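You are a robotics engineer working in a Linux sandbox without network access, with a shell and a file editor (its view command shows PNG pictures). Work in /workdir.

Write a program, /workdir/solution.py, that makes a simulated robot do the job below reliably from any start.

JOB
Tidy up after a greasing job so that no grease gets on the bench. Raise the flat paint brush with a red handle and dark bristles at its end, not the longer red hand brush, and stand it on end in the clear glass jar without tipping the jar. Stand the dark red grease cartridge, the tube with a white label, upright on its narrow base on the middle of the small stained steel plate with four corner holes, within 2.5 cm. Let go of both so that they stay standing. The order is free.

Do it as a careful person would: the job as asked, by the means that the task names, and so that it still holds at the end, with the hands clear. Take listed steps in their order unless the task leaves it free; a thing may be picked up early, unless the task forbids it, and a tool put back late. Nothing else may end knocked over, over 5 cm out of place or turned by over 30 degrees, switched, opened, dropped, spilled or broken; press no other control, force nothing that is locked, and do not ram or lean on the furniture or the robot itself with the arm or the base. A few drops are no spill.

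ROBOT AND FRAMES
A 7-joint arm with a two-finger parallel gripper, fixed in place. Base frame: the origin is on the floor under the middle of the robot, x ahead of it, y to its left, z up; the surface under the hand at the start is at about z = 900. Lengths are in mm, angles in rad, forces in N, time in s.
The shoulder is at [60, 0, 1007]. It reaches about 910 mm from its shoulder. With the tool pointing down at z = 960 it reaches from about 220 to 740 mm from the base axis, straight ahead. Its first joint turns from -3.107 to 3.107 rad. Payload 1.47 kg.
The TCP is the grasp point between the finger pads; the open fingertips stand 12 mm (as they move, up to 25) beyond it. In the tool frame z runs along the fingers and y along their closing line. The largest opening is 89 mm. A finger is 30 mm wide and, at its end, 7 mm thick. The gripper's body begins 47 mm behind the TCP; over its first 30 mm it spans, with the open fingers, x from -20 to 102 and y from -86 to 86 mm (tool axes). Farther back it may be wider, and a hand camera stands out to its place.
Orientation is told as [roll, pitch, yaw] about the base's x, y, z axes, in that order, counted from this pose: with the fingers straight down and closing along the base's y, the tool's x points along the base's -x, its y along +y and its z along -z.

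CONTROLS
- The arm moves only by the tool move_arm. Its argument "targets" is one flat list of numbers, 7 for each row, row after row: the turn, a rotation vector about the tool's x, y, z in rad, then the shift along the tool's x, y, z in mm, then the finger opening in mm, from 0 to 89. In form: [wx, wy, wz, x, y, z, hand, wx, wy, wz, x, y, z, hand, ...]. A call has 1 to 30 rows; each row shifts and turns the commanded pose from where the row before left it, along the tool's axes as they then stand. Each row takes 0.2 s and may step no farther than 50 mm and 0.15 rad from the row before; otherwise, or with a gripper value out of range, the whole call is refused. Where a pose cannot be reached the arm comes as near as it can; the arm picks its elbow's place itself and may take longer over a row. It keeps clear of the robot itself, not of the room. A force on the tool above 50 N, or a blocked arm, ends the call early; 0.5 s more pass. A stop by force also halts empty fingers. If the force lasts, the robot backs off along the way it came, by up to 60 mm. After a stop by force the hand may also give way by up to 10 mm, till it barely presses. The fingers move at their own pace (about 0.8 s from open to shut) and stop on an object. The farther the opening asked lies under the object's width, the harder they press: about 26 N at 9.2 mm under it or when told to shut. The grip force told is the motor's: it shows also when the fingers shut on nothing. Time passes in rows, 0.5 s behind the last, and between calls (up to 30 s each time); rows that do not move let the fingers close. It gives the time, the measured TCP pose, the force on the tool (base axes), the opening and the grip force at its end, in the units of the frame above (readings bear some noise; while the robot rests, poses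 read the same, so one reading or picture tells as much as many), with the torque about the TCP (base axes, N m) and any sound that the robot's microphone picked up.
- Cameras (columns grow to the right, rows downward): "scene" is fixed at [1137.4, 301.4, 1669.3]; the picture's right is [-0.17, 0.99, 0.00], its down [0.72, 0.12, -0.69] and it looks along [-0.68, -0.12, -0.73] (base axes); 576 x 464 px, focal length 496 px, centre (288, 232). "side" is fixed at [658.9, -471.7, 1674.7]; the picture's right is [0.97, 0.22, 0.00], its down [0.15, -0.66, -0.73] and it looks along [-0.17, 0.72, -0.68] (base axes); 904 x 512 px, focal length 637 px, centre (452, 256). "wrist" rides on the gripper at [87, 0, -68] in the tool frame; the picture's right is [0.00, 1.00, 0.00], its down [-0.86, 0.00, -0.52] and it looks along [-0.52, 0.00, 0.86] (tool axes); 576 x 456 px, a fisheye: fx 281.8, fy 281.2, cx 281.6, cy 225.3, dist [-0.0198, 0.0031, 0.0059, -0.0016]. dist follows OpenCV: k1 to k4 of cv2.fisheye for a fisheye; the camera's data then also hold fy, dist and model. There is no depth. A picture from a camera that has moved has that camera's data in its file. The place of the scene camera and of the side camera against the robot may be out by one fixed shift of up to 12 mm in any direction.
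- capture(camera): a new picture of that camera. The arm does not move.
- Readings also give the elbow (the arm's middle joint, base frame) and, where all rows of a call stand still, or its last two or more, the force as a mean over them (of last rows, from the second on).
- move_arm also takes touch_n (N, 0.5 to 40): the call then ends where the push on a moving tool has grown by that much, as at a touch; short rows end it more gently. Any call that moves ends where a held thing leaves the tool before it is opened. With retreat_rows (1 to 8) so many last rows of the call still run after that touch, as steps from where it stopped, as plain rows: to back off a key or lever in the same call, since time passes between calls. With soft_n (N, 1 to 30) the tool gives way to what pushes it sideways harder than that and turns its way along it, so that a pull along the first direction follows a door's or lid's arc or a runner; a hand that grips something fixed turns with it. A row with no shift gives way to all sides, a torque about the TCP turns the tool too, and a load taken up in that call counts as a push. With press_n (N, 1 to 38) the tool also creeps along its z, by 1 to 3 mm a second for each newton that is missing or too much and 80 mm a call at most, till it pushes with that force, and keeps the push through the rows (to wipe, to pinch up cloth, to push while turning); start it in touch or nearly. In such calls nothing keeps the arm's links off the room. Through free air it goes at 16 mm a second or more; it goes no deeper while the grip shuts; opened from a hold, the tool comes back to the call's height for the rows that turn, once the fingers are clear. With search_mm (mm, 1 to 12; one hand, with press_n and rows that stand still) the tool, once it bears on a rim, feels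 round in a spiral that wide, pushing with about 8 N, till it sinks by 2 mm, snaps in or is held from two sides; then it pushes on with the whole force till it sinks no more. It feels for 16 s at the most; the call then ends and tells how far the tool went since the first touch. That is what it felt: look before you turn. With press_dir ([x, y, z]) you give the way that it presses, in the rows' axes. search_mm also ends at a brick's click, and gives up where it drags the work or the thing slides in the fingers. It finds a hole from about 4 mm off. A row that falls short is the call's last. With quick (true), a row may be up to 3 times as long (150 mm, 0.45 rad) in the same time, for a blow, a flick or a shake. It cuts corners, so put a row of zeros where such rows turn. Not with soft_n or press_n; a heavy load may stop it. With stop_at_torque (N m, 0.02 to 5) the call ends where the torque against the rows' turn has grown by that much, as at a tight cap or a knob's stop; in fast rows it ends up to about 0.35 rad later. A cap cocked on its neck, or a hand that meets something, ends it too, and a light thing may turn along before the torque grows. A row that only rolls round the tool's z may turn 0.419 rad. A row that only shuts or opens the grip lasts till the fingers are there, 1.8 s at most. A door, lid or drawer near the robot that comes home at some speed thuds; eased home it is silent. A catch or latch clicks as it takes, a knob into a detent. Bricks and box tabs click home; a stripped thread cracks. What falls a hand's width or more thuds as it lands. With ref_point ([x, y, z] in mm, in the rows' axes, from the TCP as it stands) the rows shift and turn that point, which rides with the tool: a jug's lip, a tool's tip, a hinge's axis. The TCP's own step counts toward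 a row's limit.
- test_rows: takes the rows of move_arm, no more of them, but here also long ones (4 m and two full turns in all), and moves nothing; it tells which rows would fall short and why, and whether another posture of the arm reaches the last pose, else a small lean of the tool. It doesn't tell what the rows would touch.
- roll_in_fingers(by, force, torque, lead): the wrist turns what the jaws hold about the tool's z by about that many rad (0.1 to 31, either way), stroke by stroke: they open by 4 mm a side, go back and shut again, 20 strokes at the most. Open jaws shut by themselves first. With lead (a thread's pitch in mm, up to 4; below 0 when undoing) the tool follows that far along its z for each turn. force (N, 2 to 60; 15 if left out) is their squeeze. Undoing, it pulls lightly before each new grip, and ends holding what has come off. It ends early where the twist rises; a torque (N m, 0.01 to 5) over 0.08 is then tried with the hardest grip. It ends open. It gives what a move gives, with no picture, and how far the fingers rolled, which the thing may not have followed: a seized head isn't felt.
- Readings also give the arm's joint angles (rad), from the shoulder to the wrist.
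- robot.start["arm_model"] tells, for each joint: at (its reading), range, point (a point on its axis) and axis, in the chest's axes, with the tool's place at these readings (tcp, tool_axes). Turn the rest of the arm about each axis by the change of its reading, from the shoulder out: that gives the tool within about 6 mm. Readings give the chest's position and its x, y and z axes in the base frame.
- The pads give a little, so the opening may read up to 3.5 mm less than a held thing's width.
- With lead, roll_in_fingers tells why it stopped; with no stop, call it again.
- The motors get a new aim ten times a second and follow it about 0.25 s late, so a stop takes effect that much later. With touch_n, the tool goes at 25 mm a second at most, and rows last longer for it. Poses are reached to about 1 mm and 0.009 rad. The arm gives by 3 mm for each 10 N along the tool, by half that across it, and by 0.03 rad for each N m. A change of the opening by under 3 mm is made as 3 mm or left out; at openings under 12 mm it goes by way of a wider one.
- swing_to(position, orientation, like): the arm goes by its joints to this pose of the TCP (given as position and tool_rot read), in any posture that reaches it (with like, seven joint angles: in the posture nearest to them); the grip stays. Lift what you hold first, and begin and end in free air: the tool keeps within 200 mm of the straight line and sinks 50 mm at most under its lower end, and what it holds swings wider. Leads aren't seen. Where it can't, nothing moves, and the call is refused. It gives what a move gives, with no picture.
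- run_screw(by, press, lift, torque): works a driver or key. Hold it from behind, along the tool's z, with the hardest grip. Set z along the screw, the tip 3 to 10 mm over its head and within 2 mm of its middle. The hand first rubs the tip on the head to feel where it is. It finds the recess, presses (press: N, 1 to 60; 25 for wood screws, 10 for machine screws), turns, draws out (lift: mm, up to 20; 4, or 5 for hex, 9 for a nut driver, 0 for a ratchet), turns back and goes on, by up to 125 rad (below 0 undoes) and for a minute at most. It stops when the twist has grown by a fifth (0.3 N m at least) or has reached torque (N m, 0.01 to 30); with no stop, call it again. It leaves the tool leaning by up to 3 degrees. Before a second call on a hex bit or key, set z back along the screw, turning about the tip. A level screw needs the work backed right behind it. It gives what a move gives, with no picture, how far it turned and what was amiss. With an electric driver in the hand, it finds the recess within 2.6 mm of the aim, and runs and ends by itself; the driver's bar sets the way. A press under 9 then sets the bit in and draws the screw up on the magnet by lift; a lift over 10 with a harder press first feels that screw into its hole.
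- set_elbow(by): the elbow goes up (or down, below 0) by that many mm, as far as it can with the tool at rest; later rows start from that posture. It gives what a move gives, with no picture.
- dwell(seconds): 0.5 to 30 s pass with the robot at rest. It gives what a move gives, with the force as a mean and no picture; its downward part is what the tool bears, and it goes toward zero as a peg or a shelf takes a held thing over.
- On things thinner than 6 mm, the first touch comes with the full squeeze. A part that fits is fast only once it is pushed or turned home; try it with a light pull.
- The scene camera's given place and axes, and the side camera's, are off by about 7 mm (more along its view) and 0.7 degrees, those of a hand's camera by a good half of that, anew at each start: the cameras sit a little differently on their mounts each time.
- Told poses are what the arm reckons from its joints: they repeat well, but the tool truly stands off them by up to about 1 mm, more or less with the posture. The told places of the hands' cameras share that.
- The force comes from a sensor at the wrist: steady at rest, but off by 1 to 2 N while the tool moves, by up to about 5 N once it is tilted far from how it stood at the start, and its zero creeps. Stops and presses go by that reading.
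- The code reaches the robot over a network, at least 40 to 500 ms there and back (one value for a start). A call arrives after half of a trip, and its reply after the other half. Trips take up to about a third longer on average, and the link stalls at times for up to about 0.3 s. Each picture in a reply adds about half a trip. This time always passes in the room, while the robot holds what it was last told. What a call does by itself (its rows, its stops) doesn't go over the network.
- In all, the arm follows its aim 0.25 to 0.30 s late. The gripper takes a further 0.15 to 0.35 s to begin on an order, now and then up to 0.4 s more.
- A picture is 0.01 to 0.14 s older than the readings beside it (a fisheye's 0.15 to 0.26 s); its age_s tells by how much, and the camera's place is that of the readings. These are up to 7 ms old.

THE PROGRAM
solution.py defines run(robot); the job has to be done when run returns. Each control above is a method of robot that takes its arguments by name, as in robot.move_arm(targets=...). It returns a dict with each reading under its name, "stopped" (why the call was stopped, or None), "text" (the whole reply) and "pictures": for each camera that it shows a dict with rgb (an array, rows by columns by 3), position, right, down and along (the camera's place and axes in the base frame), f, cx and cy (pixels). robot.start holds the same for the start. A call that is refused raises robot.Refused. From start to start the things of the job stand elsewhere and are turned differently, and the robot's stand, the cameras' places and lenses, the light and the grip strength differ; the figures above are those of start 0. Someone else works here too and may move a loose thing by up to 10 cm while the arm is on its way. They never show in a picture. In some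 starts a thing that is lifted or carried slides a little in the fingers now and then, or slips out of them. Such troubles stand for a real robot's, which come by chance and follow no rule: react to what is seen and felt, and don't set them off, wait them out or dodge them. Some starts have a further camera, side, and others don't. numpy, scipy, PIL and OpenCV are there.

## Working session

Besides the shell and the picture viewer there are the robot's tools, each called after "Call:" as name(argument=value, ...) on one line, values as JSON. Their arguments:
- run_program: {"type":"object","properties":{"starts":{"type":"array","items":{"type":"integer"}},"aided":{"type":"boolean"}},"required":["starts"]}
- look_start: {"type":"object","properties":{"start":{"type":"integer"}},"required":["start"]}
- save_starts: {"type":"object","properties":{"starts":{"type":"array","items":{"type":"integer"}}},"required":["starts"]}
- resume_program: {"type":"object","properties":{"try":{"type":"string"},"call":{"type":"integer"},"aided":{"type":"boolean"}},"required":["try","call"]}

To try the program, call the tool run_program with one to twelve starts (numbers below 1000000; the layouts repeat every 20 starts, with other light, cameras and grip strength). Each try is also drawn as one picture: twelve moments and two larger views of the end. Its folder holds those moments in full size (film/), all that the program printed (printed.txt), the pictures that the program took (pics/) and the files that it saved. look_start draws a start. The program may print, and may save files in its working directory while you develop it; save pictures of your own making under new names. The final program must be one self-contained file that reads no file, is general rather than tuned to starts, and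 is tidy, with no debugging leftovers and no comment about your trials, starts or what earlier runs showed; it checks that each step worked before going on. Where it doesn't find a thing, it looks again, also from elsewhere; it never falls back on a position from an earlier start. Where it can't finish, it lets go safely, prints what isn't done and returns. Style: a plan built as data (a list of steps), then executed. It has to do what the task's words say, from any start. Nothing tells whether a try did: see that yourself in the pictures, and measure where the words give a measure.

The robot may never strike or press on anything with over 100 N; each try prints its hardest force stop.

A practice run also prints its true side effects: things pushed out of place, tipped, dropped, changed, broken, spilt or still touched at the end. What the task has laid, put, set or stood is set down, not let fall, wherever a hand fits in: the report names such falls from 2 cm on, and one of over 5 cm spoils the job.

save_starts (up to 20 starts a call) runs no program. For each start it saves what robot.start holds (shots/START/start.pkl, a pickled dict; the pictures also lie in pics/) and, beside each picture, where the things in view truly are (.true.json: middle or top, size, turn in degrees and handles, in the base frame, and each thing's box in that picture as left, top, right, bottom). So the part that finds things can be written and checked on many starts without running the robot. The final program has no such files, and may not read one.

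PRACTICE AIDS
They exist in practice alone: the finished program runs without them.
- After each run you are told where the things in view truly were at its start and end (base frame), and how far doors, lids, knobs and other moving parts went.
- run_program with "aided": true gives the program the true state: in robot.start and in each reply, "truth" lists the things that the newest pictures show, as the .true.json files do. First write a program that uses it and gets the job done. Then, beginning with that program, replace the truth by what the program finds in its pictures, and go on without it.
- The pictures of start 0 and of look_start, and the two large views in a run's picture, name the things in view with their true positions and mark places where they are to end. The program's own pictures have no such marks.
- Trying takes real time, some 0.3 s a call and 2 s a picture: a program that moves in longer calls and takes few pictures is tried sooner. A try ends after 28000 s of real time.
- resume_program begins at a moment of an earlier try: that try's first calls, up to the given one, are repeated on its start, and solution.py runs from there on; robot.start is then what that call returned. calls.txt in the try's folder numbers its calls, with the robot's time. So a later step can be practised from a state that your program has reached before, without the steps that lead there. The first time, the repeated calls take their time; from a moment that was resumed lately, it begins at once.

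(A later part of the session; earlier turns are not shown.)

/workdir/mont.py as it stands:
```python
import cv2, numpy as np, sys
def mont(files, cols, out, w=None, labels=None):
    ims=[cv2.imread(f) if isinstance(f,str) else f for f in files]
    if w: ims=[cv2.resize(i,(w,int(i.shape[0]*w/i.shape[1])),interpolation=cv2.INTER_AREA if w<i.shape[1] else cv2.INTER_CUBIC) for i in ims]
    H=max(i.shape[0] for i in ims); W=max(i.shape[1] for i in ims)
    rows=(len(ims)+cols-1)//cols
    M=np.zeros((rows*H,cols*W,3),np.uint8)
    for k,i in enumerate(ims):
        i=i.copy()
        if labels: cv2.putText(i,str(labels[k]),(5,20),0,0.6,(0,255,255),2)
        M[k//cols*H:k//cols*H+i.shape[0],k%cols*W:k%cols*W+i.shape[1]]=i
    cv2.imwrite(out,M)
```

View /workdir/view/a.png

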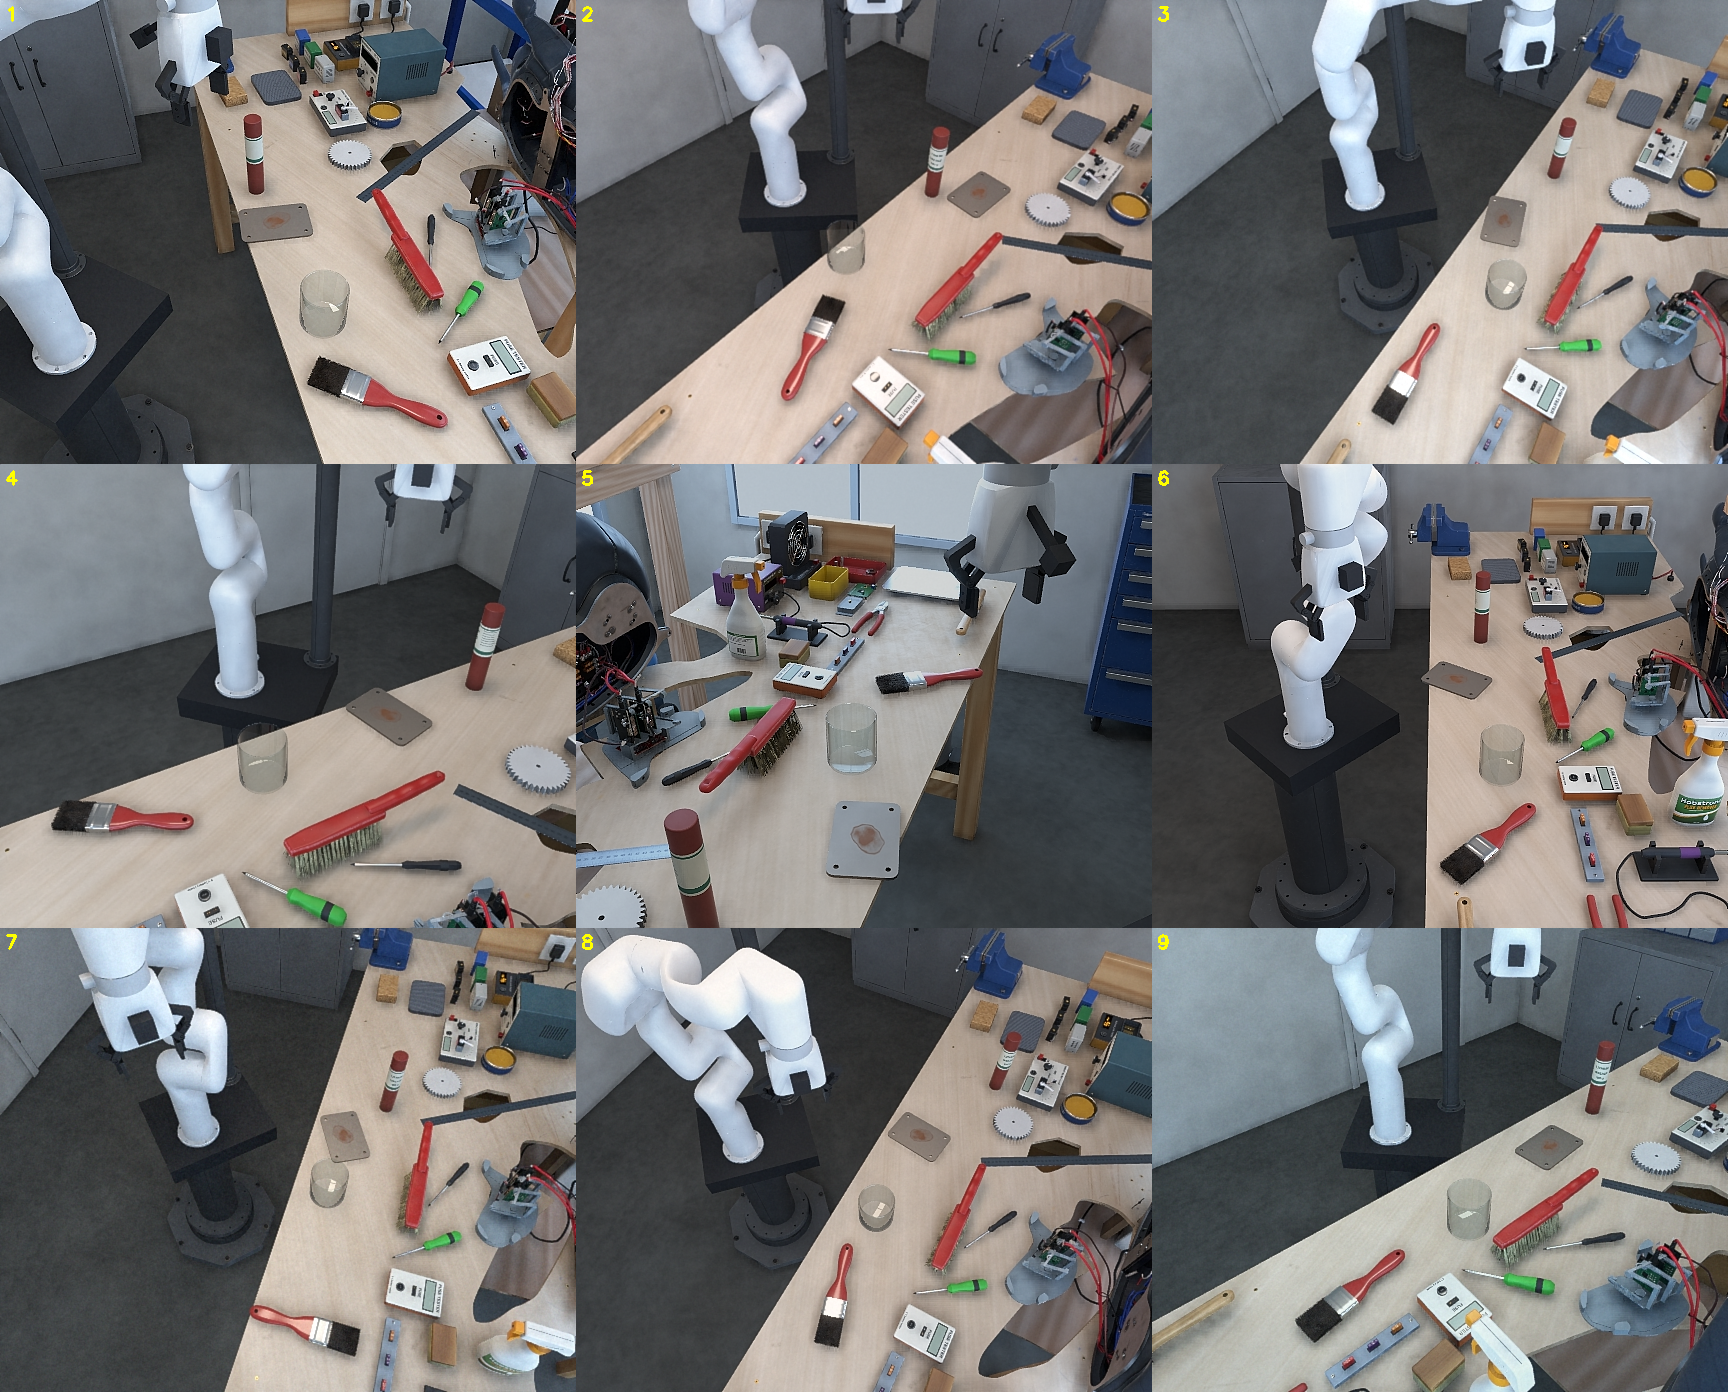

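View /workdir/view/b.png

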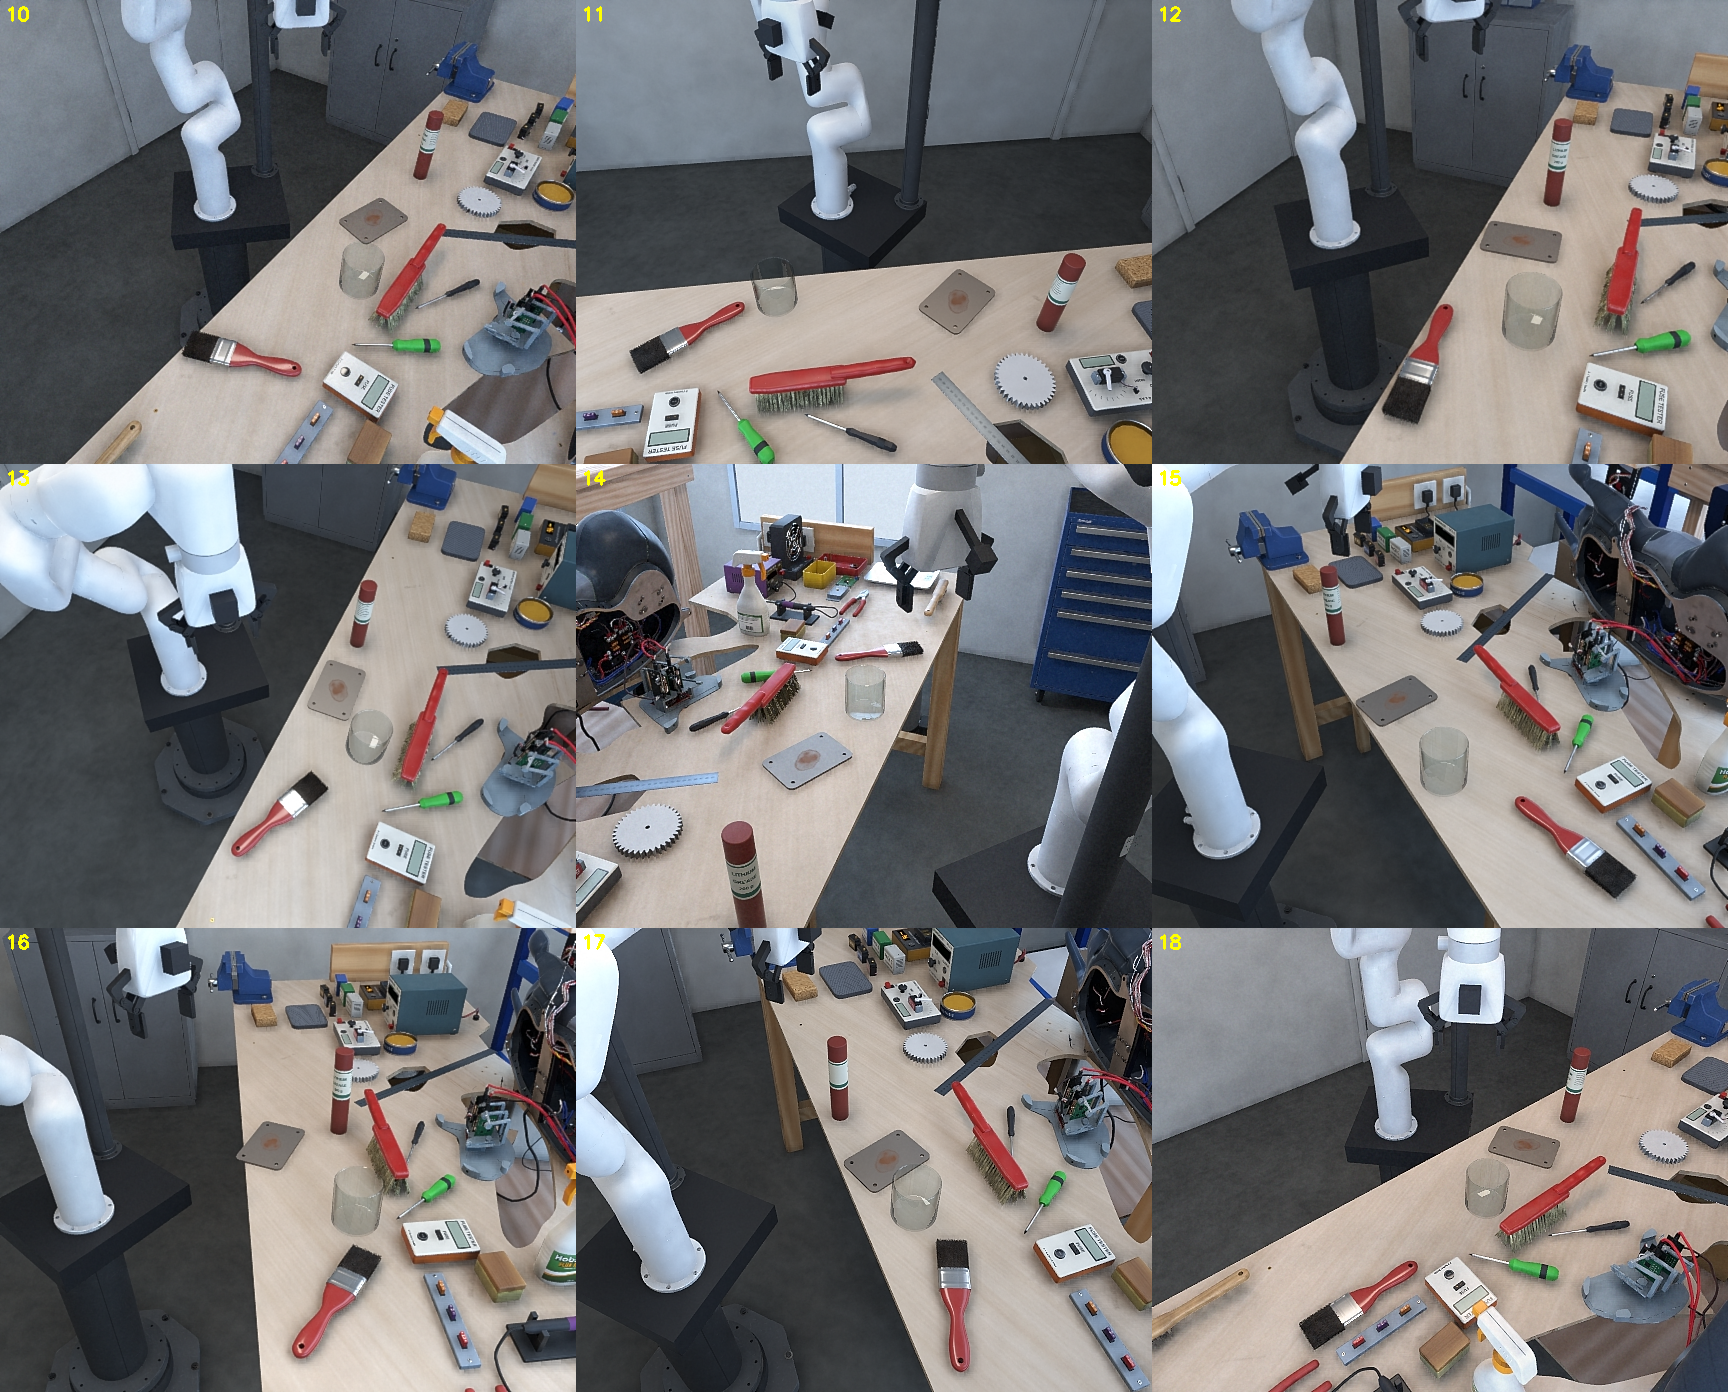

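View /workdir/view/c.png

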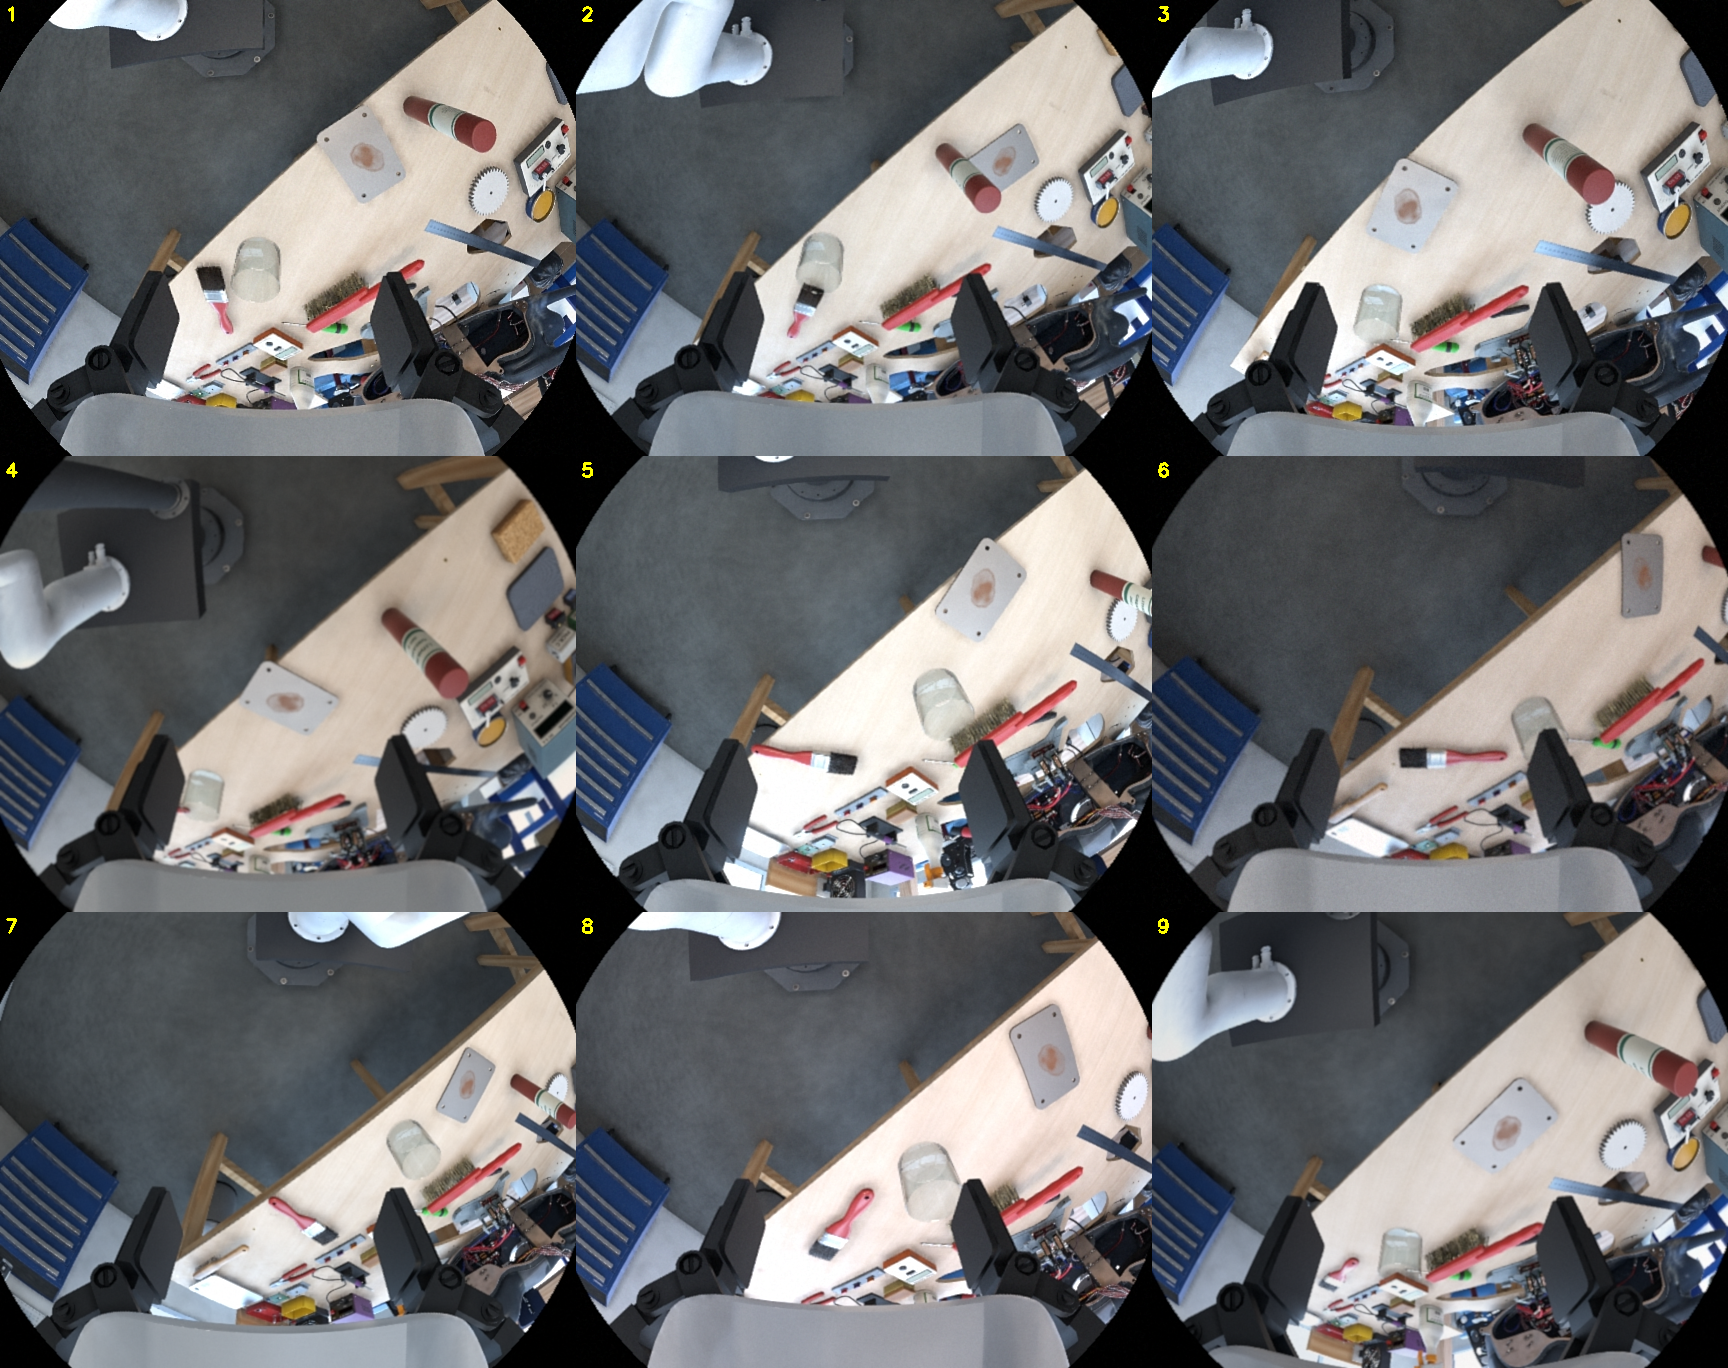

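```bash
cd /workdir; cat > kin.py <<'E'
import numpy as np
from scipy.spatial.transform import Rotation as Rot
R0=np.diag([-1.,1.,-1.])
def rot_of(rpy): return Rot.from_euler('xyz',rpy).as_matrix()@R0
def rpy_of(R):
    import warnings
    with warnings.catch_warnings():
        warnings.simplefilter('ignore')
        return Rot.from_matrix(R@R0).as_euler('xyz')
def rv(v): return Rot.from_rotvec(v).as_matrix()
def frame(head,tilt,roll=0.):
    """tool leaning by tilt toward heading, camera on the heading side"""
    return rv([0,0,head])@rv([0,-tilt,0])@np.diag([1.,-1.,-1.])@rv([0,0,roll])
def rows_between(p0,Ra,p1,Rb,gap,step=40,turn=0.12):
    w=Rot.from_matrix(Ra.T@Rb).as_rotvec()
    n=max(1,int(np.ceil(max(np.linalg.norm(p1-p0)/step,np.linalg.norm(w)/turn))))
    rows=[];R=Ra
    for i in range(n):
        rows.append([*(w/n),*(R.T@(p1-p0)/n),gap]); R=R@rv(w/n)
    return rows
E
cat kin.py > solution.py; cat >> solution.py <<'E'
import pickle
def run(robot):
    st={'r':robot.start}
    T={o['name']:o for o in robot.start['truth']} if isinstance(robot.start['truth'],list) else None
    print(robot.start['truth'])
    def go(p,R,gap=89,**k):
        r=st['r']; rows=rows_between(np.array(r['position']),rot_of(r['tool_rot']),np.array(p,float),R,gap)
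        while rows:
            r=st['r']=robot.move_arm(targets=[float(v) for row in rows[:30] for v in row],**k); rows=rows[30:]
        print('GO',np.round(p,1),np.round(rpy_of(R),3),list(r['pictures']),list(r)); print(r['text'])
    def cap(c='wrist'):
        r=robot.capture(camera=c); print('CAP',list(r),r['text'])
    b=np.array(T['paint brush']['centre']); j=np.array(T['brush jar']['centre']); c=np.array(T['grease cartridge']['centre']); pl=np.array(T['steel plate']['centre'])
    p=np.array(robot.start['position'])
    go(p+[0,0,20],frame(np.pi*0.8,0.0))
    go(p+[0,0,20],frame(np.pi*0.25,0.0))
    for o,h in ((c,1200),(pl,1150),(j,1150),(j,1060),(b,1100),(b,1000)):
        a=np.arctan2(o[1],o[0]-60); u=np.array([np.cos(a),np.sin(a),0])
        q=o-40*u; q[2]=h
        cur=np.array(st['r']['position']);
        go([q[0],q[1],max(cur[2],h)],frame(a,0.54)); 
        if cur[2]>h+2: go(q,frame(a,0.54))
        cap()
    r=robot.test_rows(targets=[0,0,0,300,0,0,89, 0,0,0,300,0,0,89]); print(r)
    go(q,frame(a,0.54),gap=0); cap()
    go(q,frame(a,0.54),gap=40); cap()
E
```

```text
(no output)
```

Call:
run_program(starts=[0], aided=true)

```text
start 0: the program ran to its end; ended at 30 s after 23 calls; force stops 0; side effects: none; picture: runs/002_start0/film.png
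truly, at the start (base frame, mm): paint brush middle [739.0, 15.0, 908.0], turned -107.0 degrees; brush jar middle [556.0, 231.0, 945.0], turned -72.0 degrees; grease cartridge middle [462.0, 446.0, 995.0], turned -124.0 degrees; steel plate middle [361.0, 357.0, 902.0], turned -148.0 degrees; hand brush middle [578.0, 451.0, 939.0], turned -45.0 degrees
truly, at the end (base frame, mm): paint brush middle [739.0, 15.0, 908.0], turned -107.0 degrees; brush jar middle [556.0, 231.0, 945.0], turned -72.0 degrees; grease cartridge middle [462.0, 446.0, 995.0], turned -124.0 degrees; steel plate middle [361.0, 357.0, 902.0], turned -148.0 degrees; spare fuse middle [870.0, 163.0, 918.0], turned -45.0 degrees; spare fuse middle [838.0, 195.0, 918.0], turned -45.0 degrees; spare fuse middle [902.0, 131.0, 918.0], turned -45.0 degrees; test key middle [770.0, 261.0, 930.0], slid to -0.0 (shut 0.0, open 2.0); fuse tester middle [792.0, 283.0, 916.0], turned -45.0 degrees; pliers middle [1006.0, 23.0, 908.0], turned -45.0 degrees; wire brush middle [909.0, -180.0, 920.0], turned -43.0 degrees; felt block middle [898.0, 269.0, 918.0], turned -41.0 degrees; soldering iron middle [1028.0, 251.0, 939.0], turned -45.0 degrees; iron cradle middle [1004.0, 227.0, 923.0], turned -45.0 degrees; flux remover bottle trigger middle [940.0, 325.0, 1080.0], turned to -0.0 degrees (shut 0.0, open 20.0); iron cord middle [1061.0, 162.0, 907.0]
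truly, parts that move: test key slides from 0 (shut) to 2 (open) mm: -0 at the start, -0 to -0 on the way, -0 at the end; flux remover bottle trigger turns from 0 (shut) to 20 (open) degrees: -0 at the start, -0 to -0 on the way, -0 at the end
': [266.0, 30.0, 40.0], 'yaw': -43.0, 'tilt': 0, 'foot_top_z': [900.0, 940.0], 'handles': [[853.0, -128.0, 933.0]]}, {'name': 'felt block', 'centre': [898.0, 269.0, 918.0], 'size': [70.0, 45.0, 37.0], 'yaw': -41.0, 'tilt': 0, 'foot_top_z': [900.0, 937.0]}, {'name': 'soldering iron', 'centre': [1028.0, 251.0, 939.0], 'size': [18.0, 192.0, 18.0], 'yaw': -45.0, 'tilt': 1, 'foot_top_z': [930.0, 948.0]}, {'name': 'iron cradle', 'centre': [1004.0, 227.0, 923.0], 'size': [60.0, 130.0, 46.0], 'yaw': -45.0, 'tilt': 0, 'foot_top_z': [900.0, 946.0]}, {'name': 'flux remover bottle trigger', 'centre': [940.0, 325.0, 1080.0], 'handles': [[935.0, 320.0, 1075.0]], 'moves': 'turns', 'axis': [0.71, -0.71, 0.0], 'pivot': [943.0, 328.0, 1103.0], 'now': -0.0, 'shut_open': [0.0, 20.0]}, {'name': 'iron cord', 'centre': [1061.0, 162.0, 907.0], 'corners': [[1220.0, 192.0, 922.0], [948.0, 171.0, 936.0], [986.0, 104.0, 902.0], [1220.0, 192.0, 922.0]], 'top_z': 939.0}], 'pictures': {}}
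GO [ 699.    14.1 1000. ] [ 0.    0.54 -3.12] [] ['stopped', 'text', 't', 'position', 'tool_rot', 'ft_force', 'wrist_torque', 'finger_gap', 'gripper_force', 'joint angles', 'elbow', "joints allow a turn about the tool's z of", 'chest position', 'chest axes', 'truth', 'pictures']
t: 27.0
position: [698.5, 14.7, 998.8]
tool_rot: [0.002, 0.539, -3.117]
ft_force: [0.1, 0.2, 0.1]
wrist_torque: [-0.04, 0.01, -0.03]
finger_gap: 0.0
gripper_force: 21.0
joint angles: [0.243, 0.22, -0.232, 1.899, 0.098, 0.49, -0.068]
elbow: [173.0, 16.0, 1282.2]
joints allow a turn about the tool's z of: [3.665, -3.142]
chest position: [-0.0, -0.1, 1007.0]
chest axes: [[1.0, 0.0, 0.0], [0.0, 1.0, 0.0], [0.0, 0.0, 1.0]]
CAP ['stopped', 'text', 'taken', 'truth', 'pictures'] taken
GO [ 699.    14.1 1000. ] [ 0.    0.54 -3.12] [] ['stopped', 'text', 't', 'position', 'tool_rot', 'ft_force', 'wrist_torque', 'finger_gap', 'gripper_force', 'joint angles', 'elbow', "joints allow a turn about the tool's z of", 'chest position', 'chest axes', 'truth', 'pictures']
t: 29.0
position: [699.8, 13.9, 999.8]
tool_rot: [0.002, 0.539, -3.117]
ft_force: [0.1, 0.1, -0.2]
wrist_torque: [-0.02, -0.02, -0.02]
finger_gap: 40.0
gripper_force: 0.1
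joint angles: [0.241, 0.222, -0.232, 1.892, 0.099, 0.494, -0.07]
elbow: [173.9, 16.0, 1281.9]
joints allow a turn about the tool's z of: [3.665, -3.142]
chest position: [-0.0, -0.1, 1007.0]
chest axes: [[1.0, 0.0, 0.0], [0.0, 1.0, 0.0], [0.0, 0.0, 1.0]]
CAP ['stopped', 'text', 'taken', 'truth', 'pictures'] taken
```

```bash
cd /workdir; ls -R runs/002_start0 | head -60; cat runs/002_start0/calls.txt | cut -c1-200; grep -v "^chest\|^\[{" runs/002_start0/printed.txt | cut -c1-420 | grep -v "^CAP\|^wrist_t\|^gripper_f"; python3 -c "
from mont import *; import glob
mont(sorted(glob.glob('runs/002_start0/pics/*wrist.png'))[:9],3,'view/a.png')"
```

```text
runs/002_start0:
calls.txt
film
film.png
pics
printed.txt
solution.py

runs/002_start0/film:
00_0s.png
01_6s.png
02_6s.png
03_11s.png
04_11s.png
05_17s.png
06_17s.png
07_23s.png
08_23s.png
09_29s.png
10_29s.png
11_30s.png

runs/002_start0/pics:
000_scene.json
000_scene.png
000_side.json
000_side.png
000_wrist.json
000_wrist.png
006_wrist.json
006_wrist.png
010_wrist.json
010_wrist.png
012_wrist.json
012_wrist.png
016_wrist.json
016_wrist.png
018_wrist.json
018_wrist.png
022_wrist.json
022_wrist.png
025_wrist.json
025_wrist.png
028_wrist.json
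028_wrist.png
1 2.0 s move_arm
2 5.8 s move_arm
3 7.7 s move_arm
4 8.8 s move_arm
5 9.1 s capture
6 11.0 s move_arm
7 12.2 s move_arm
8 12.5 s capture
9 15.4 s move_arm
10 15.7 s capture
11 17.0 s move_arm
12 18.4 s move_arm
13 18.7 s capture
14 21.0 s move_arm
15 21.3 s capture
16 23.2 s move_arm
17 24.6 s move_arm
18 24.9 s capture
19 25.3 s test_rows
20 27.0 s move_arm
21 27.3 s capture
22 29.0 s move_arm
23 29.3 s capture
GO [ 376.6  269.1 1224.6] [ 0.     0.    -0.628] [] ['stopped', 'text', 't', 'position', 'tool_rot', 'ft_force', 'wrist_torque', 'finger_gap', 'gripper_force', 'joint angles', 'elbow', "joints allow a turn about the tool's z of", 'chest position', 'chest axes', 'truth', 'pictures']
t: 2.0
position: [376.6, 268.6, 1224.7]
tool_rot: [0.0, -0.002, -0.628]
ft_force: [0.1, 0.1, 0.1]
finger_gap: 88.8
joint angles: [0.696, -0.073, 0.007, 1.367, -0.002, 1.848, -1.81]
elbow: [83.2, 19.9, 1302.8]
joints allow a turn about the tool's z of: [4.887, -1.222]
GO [ 376.6  269.1 1224.6] [ 0.     0.    -2.356] [] ['stopped', 'text', 't', 'position', 'tool_rot', 'ft_force', 'wrist_torque', 'finger_gap', 'gripper_force', 'joint angles', 'elbow', "joints allow a turn about the tool's z of", 'chest position', 'chest axes', 'truth', 'pictures']
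t: 5.8
position: [376.5, 269.1, 1224.6]
tool_rot: [-0.002, -0.002, -2.36]
ft_force: [0.2, 0.2, -0.4]
finger_gap: 88.8
joint angles: [0.616, -0.07, 0.08, 1.363, 0.007, 1.852, -0.084]
elbow: [83.1, 21.9, 1303.1]
joints allow a turn about the tool's z of: [3.142, -2.967]
GO [ 435.2  416.3 1224.6] [-0.     0.54  -2.304] [] ['stopped', 'text', 't', 'position', 'tool_rot', 'ft_force', 'wrist_torque', 'finger_gap', 'gripper_force', 'joint angles', 'elbow', "joints allow a turn about the tool's z of", 'chest position', 'chest axes', 'truth', 'pictures']
t: 7.7
position: [434.6, 416.8, 1225.3]
tool_rot: [-0.003, 0.536, -2.302]
ft_force: [0.2, 0.2, -0.2]
finger_gap: 88.8
joint angles: [0.663, -0.073, 0.162, 1.59, 0.024, 1.089, -0.017]
elbow: [79.0, 25.0, 1303.0]
joints allow a turn about the tool's z of: [2.967, -2.967]
GO [ 435.2  416.3 1200. ] [-0.     0.54  -2.304] [] ['stopped', 'text', 't', 'position', 'tool_rot', 'ft_force', 'wrist_torque', 'finger_gap', 'gripper_force', 'joint angles', 'elbow', "joints allow a turn about the tool's z of", 'chest position', 'chest axes', 'truth', 'pictures']
t: 8.8
position: [435.6, 415.3, 1199.7]
tool_rot: [0.002, 0.544, -2.3]
ft_force: [0.0, 0.1, -0.1]
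finger_gap: 88.8
joint angles: [0.66, -0.105, 0.162, 1.703, 0.028, 0.997, -0.023]
elbow: [71.0, 20.0, 1303.9]
joints allow a turn about the tool's z of: [2.967, -2.967]
GO [ 335.2  326.4 1199.7] [ 0.     0.54  -2.271] [] ['stopped', 'text', 't', 'position', 'tool_rot', 'ft_force', 'wrist_torque', 'finger_gap', 'gripper_force', 'joint angles', 'elbow', "joints allow a turn about the tool's z of", 'chest position', 'chest axes', 'truth', 'pictures']
t: 11.0
position: [334.7, 327.4, 1199.0]
tool_rot: [-0.002, 0.543, -2.274]
ft_force: [-0.2, 0.3, 0.1]
finger_gap: 88.8
joint angles: [0.731, -0.543, 0.098, 2.086, 0.08, 1.054, -0.058]
elbow: [-23.0, -68.1, 1285.1]
joints allow a turn about the tool's z of: [3.491, -3.84]
GO [ 335.2  326.4 1150. ] [ 0.     0.54  -2.271] [] ['stopped', 'text', 't', 'position', 'tool_rot', 'ft_force', 'wrist_torque', 'finger_gap', 'gripper_force', 'joint angles', 'elbow', "joints allow a turn about the tool's z of", 'chest position', 'chest axes', 'truth', 'pictures']
t: 12.2
position: [335.7, 326.6, 1150.4]
tool_rot: [0.0, 0.541, -2.274]
ft_force: [0.0, 0.2, 0.1]
finger_gap: 88.8
joint angles: [0.733, -0.572, 0.101, 2.246, 0.091, 0.927, -0.068]
elbow: [-28.9, -73.1, 1281.0]
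joints allow a turn about the tool's z of: [3.491, -3.84]
GO [ 519.7  214.1 1150.4] [ 0.     0.54  -2.706] [] ['stopped', 'text', 't', 'position', 'tool_rot', 'ft_force', 'wrist_torque', 'finger_gap', 'gripper_force', 'joint angles', 'elbow', "joints allow a turn about the tool's z of", 'chest position', 'chest axes', 'truth', 'pictures']
t: 15.4
position: [519.3, 214.4, 1150.6]
tool_rot: [-0.004, 0.536, -2.707]
ft_force: [0.0, 0.0, -0.2]
finger_gap: 88.8
joint angles: [0.487, -0.297, -0.044, 2.028, -0.017, 0.873, 0.014]
elbow: [29.9, -19.0, 1302.9]
joints allow a turn about the tool's z of: [3.142, -3.665]
GO [ 519.7  214.1 1150.6] [ 0.     0.54  -2.706] [] ['stopped', 'text', 't', 'position', 'tool_rot', 'ft_force', 'wrist_torque', 'finger_gap', 'gripper_force', 'joint angles', 'elbow', "joints allow a turn about the tool's z of", 'chest position', 'chest axes', 'truth', 'pictures']
t: 17.0
position: [519.5, 214.0, 1150.6]
tool_rot: [0.011, 0.543, -2.7]
ft_force: [-0.1, 0.1, -0.1]
finger_gap: 88.8
joint angles: [0.485, -0.298, -0.04, 2.035, -0.03, 0.864, 0.019]
elbow: [28.8, -18.9, 1302.1]
joints allow a turn about the tool's z of: [3.142, -3.665]
GO [ 519.7  214.1 1060. ] [ 0.     0.54  -2.706] [] ['stopped', 'text', 't', 'position', 'tool_rot', 'ft_force', 'wrist_torque', 'finger_gap', 'gripper_force', 'joint angles', 'elbow', "joints allow a turn about the tool's z of", 'chest position', 'chest axes', 'truth', 'pictures']
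t: 18.4
position: [519.9, 215.1, 1059.9]
tool_rot: [-0.004, 0.539, -2.707]
ft_force: [0.6, -0.1, -0.6]
finger_gap: 88.8
joint angles: [0.48, -0.272, -0.04, 2.269, -0.016, 0.607, 0.014]
elbow: [35.8, -14.9, 1302.9]
joints allow a turn about the tool's z of: [3.491, -3.84]
GO [ 699.    14.1 1100. ] [ 0.    0.54 -3.12] [] ['stopped', 'text', 't', 'position', 'tool_rot', 'ft_force', 'wrist_torque', 'finger_gap', 'gripper_force', 'joint angles', 'elbow', "joints allow a turn about the tool's z of", 'chest position', 'chest axes', 'truth', 'pictures']
t: 21.0
position: [698.5, 13.5, 1099.6]
tool_rot: [0.0, 0.536, -3.117]
ft_force: [0.2, 0.0, 0.1]
finger_gap: 88.8
joint angles: [0.253, 0.157, -0.253, 1.684, 0.065, 0.77, -0.044]
elbow: [155.9, 11.0, 1288.0]
joints allow a turn about the tool's z of: [3.142, -2.967]
GO [ 699.    14.1 1099.6] [ 0.    0.54 -3.12] [] ['stopped', 'text', 't', 'position', 'tool_rot', 'ft_force', 'wrist_torque', 'finger_gap', 'gripper_force', 'joint angles', 'elbow', "joints allow a turn about the tool's z of", 'chest position', 'chest axes', 'truth', 'pictures']
t: 23.2
position: [699.0, 13.6, 1099.3]
tool_rot: [0.0, 0.546, -3.126]
ft_force: [0.2, 0.1, 0.0]
finger_gap: 88.8
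joint angles: [0.257, 0.154, -0.253, 1.696, 0.056, 0.75, -0.028]
elbow: [154.9, 10.9, 1289.2]
joints allow a turn about the tool's z of: [3.142, -2.967]
GO [ 699.    14.1 1000. ] [ 0.    0.54 -3.12] [] ['stopped', 'text', 't', 'position', 'tool_rot', 'ft_force', 'wrist_torque', 'finger_gap', 'gripper_force', 'joint angles', 'elbow', "joints allow a turn about the tool's z of", 'chest position', 'chest axes', 'truth', 'pictures']
t: 24.6
position: [699.2, 13.3, 1000.9]
tool_rot: [0.002, 0.541, -3.117]
ft_force: [0.2, 0.3, 0.0]
finger_gap: 88.8
joint angles: [0.241, 0.218, -0.232, 1.895, 0.099, 0.492, -0.072]
elbow: [172.8, 15.1, 1282.0]
joints allow a turn about the tool's z of: [3.665, -3.142]
{'stopped': None, 'text': 'would fall short: row 1, 2 (row 1: the arm is stretched; short by 126.0 mm and 0.0 rad; no clear posture reaches the last pose from here)', 'would fall short': 'row 1, 2 (row 1: the arm is stretched; short by 126.0 mm and 0.0 rad; no clear posture reaches the last pose from here)', 'truth': [{'name': 'paint brush', 'centre': [739.0, 15.0, 908.0], 'size': [220.0, 51.0, 17.0], 'yaw': -107.0, 
GO [ 699.    14.1 1000. ] [ 0.    0.54 -3.12] [] ['stopped', 'text', 't', 'position', 'tool_rot', 'ft_force', 'wrist_torque', 'finger_gap', 'gripper_force', 'joint angles', 'elbow', "joints allow a turn about the tool's z of", 'chest position', 'chest axes', 'truth', 'pictures']
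t: 27.0
position: [698.5, 14.7, 998.8]
tool_rot: [0.002, 0.539, -3.117]
ft_force: [0.1, 0.2, 0.1]
finger_gap: 0.0
joint angles: [0.243, 0.22, -0.232, 1.899, 0.098, 0.49, -0.068]
elbow: [173.0, 16.0, 1282.2]
joints allow a turn about the tool's z of: [3.665, -3.142]
GO [ 699.    14.1 1000. ] [ 0.    0.54 -3.12] [] ['stopped', 'text', 't', 'position', 'tool_rot', 'ft_force', 'wrist_torque', 'finger_gap', 'gripper_force', 'joint angles', 'elbow', "joints allow a turn about the tool's z of", 'chest position', 'chest axes', 'truth', 'pictures']
t: 29.0
position: [699.8, 13.9, 999.8]
tool_rot: [0.002, 0.539, -3.117]
ft_force: [0.1, 0.1, -0.2]
finger_gap: 40.0
joint angles: [0.241, 0.222, -0.232, 1.892, 0.099, 0.494, -0.07]
elbow: [173.9, 16.0, 1281.9]
joints allow a turn about the tool's z of: [3.665, -3.142]
```

View /workdir/view/a.png

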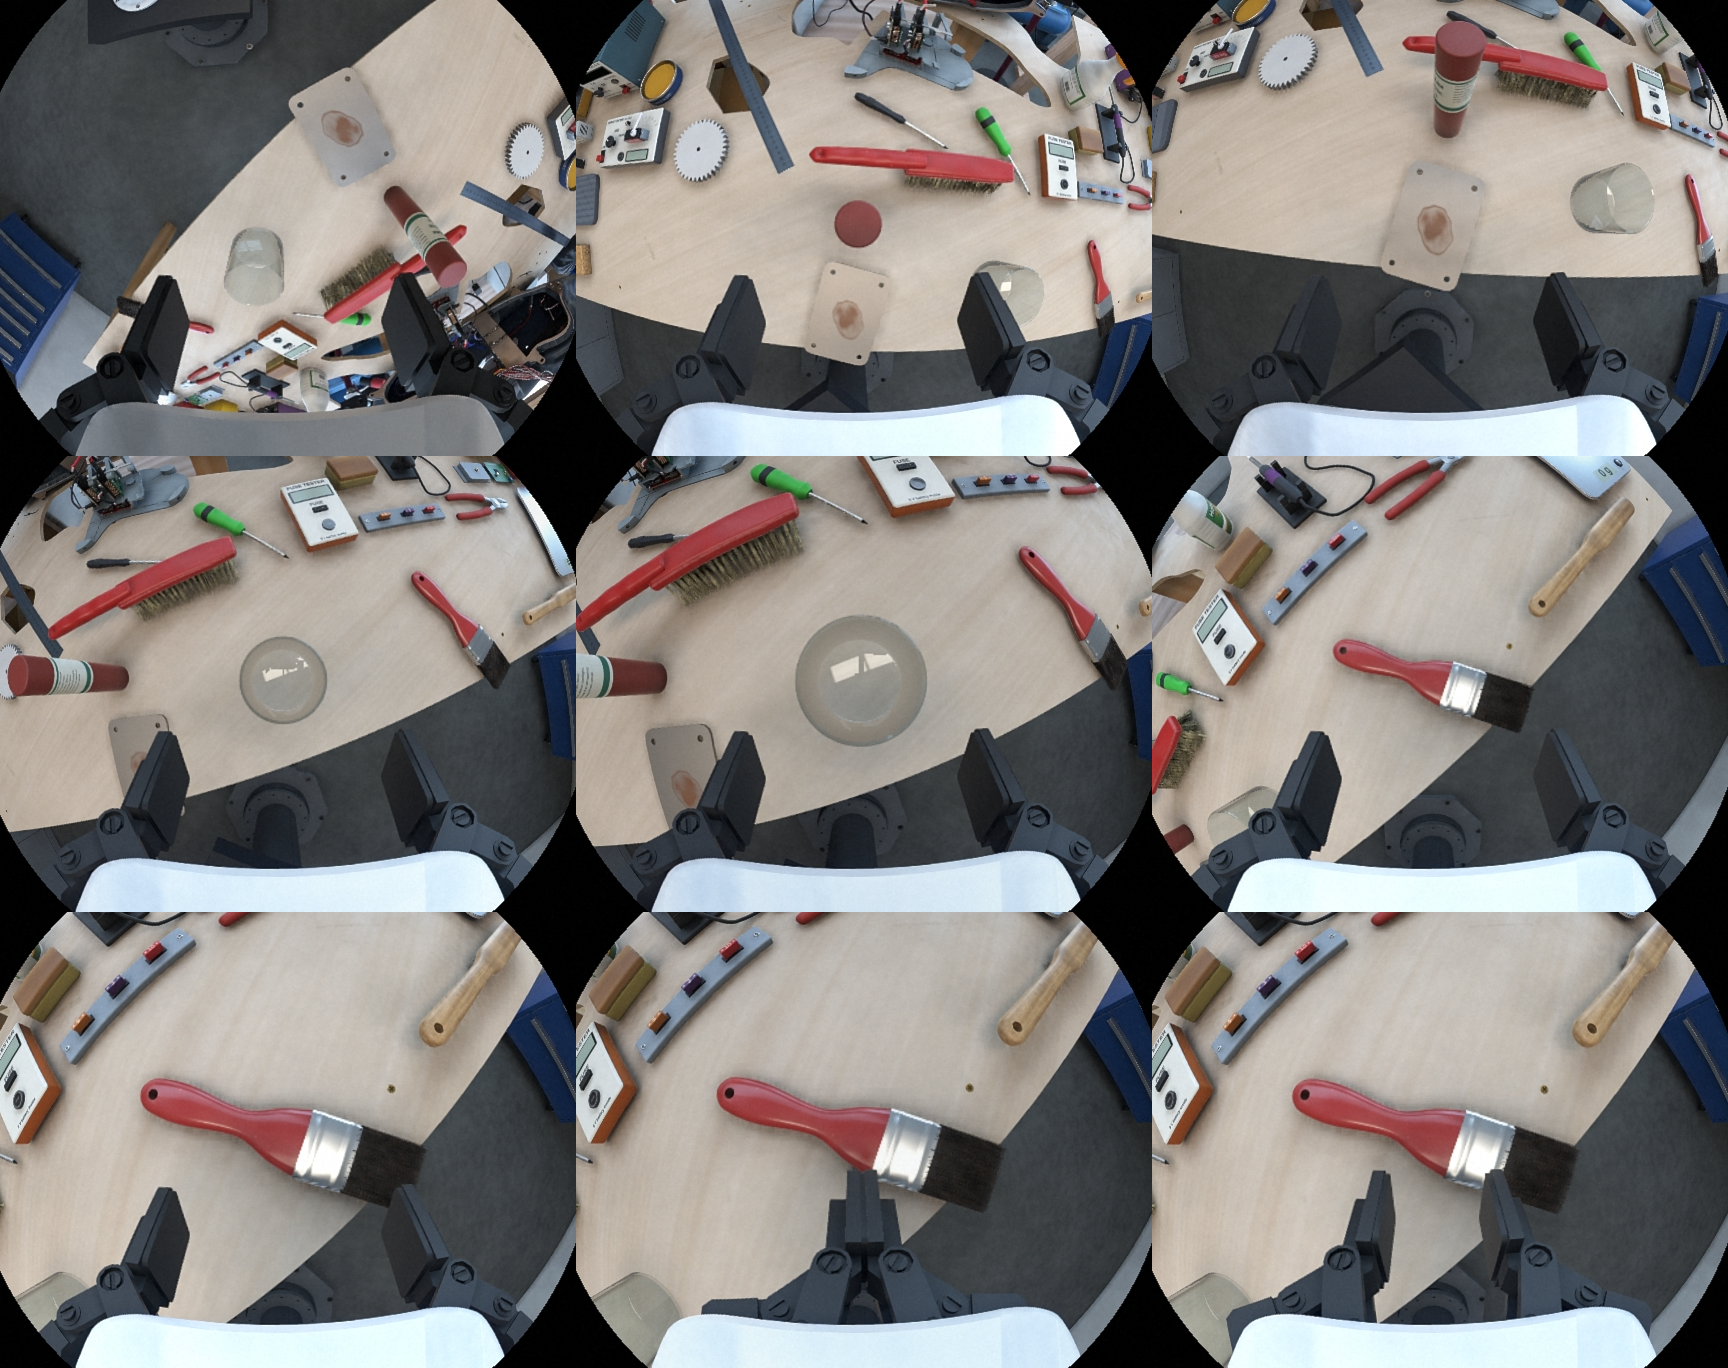

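```bash
cd /workdir; cat > dev.py <<'E'
import json, cv2, numpy as np
def load(png):
    p=json.load(open(png[:-4]+'.json')); p['rgb']=cv2.imread(png)[:,:,::-1].copy(); return p
def proj(p,P):
    A=np.array([p['right'],p['down'],p['along']],float); c=(np.asarray(P,float)-np.array(p['position']))@A.T
    if p.get('model')=='fisheye':
        r=np.hypot(c[...,0],c[...,1])+1e-9; t=np.arctan2(r,c[...,2]); k=p['dist']; t2=t*t
        s=t*(1+t2*(k[0]+t2*(k[1]+t2*(k[2]+t2*k[3]))))/r
    else: s=1/np.maximum(c[...,2],1)
    return np.stack([p['cx']+p['f']*s*c[...,0],p['cy']+p.get('fy',p['f'])*s*c[...,1]],-1)
def rect(p,o,u,v,nu,nv,res):
    a,b=np.meshgrid((np.arange(nu)-nu/2)*res,(np.arange(nv)-nv/2)*res)
    uv=proj(p,np.array(o)+a[...,None]*np.array(u)+b[...,None]*np.array(v)).astype(np.float32)
    return cv2.remap(p['rgb'],uv[...,0],uv[...,1],cv2.INTER_CUBIC)
def grid(im,res,step=10):
    im=im[:,:,::-1].copy(); h,w=im.shape[:2]
    for k in range(-30,31):
        x=int(w/2+k*step/res); y=int(h/2+k*step/res); c=(0,255,0) if k%5==0 else (255,255,0)
        cv2.line(im,(x,0),(x,14),c,1); cv2.line(im,(0,y),(14,y),c,1)
        for j in range(-30,31):
            cv2.circle(im,(x,int(h/2+j*step/res)),1 if (k%5 or j%5) else 2,c,-1)
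    return im
E
python3 -c "
from dev import *; from mont import mont
d='runs/002_start0/pics/'
a=np.radians(-107); u=[np.cos(a),np.sin(a),0]; v=[np.sin(a),-np.cos(a),0]
A=grid(rect(load(d+'022_wrist.png'),[739,15,910],u,v,1000,400,.25),.25)
a=np.radians(-148); u=[np.cos(a),np.sin(a),0]; v=[np.sin(a),-np.cos(a),0]
B=grid(rect(load(d+'010_wrist.png'),[361,357,905],u,v,1000,480,.25),.25)
p=load(d+'000_side.png'); C=grid(rect(p,[462,446,995],[0,0,1],p['right'],1000,240,.25),.25)
p=load(d+'012_wrist.png'); w=np.array([462,446,0])-np.array(p['position'])*[1,1,0]; w/=np.linalg.norm(w); D=grid(rect(p,np.array([462,446,995])-18*w,[0,0,1],np.cross(w,[0,0,1]),1000,240,.25),.25)
cv2.imwrite('view/a.png',np.vstack([A,B,C,D]))
"
```

```text
(no output)
```

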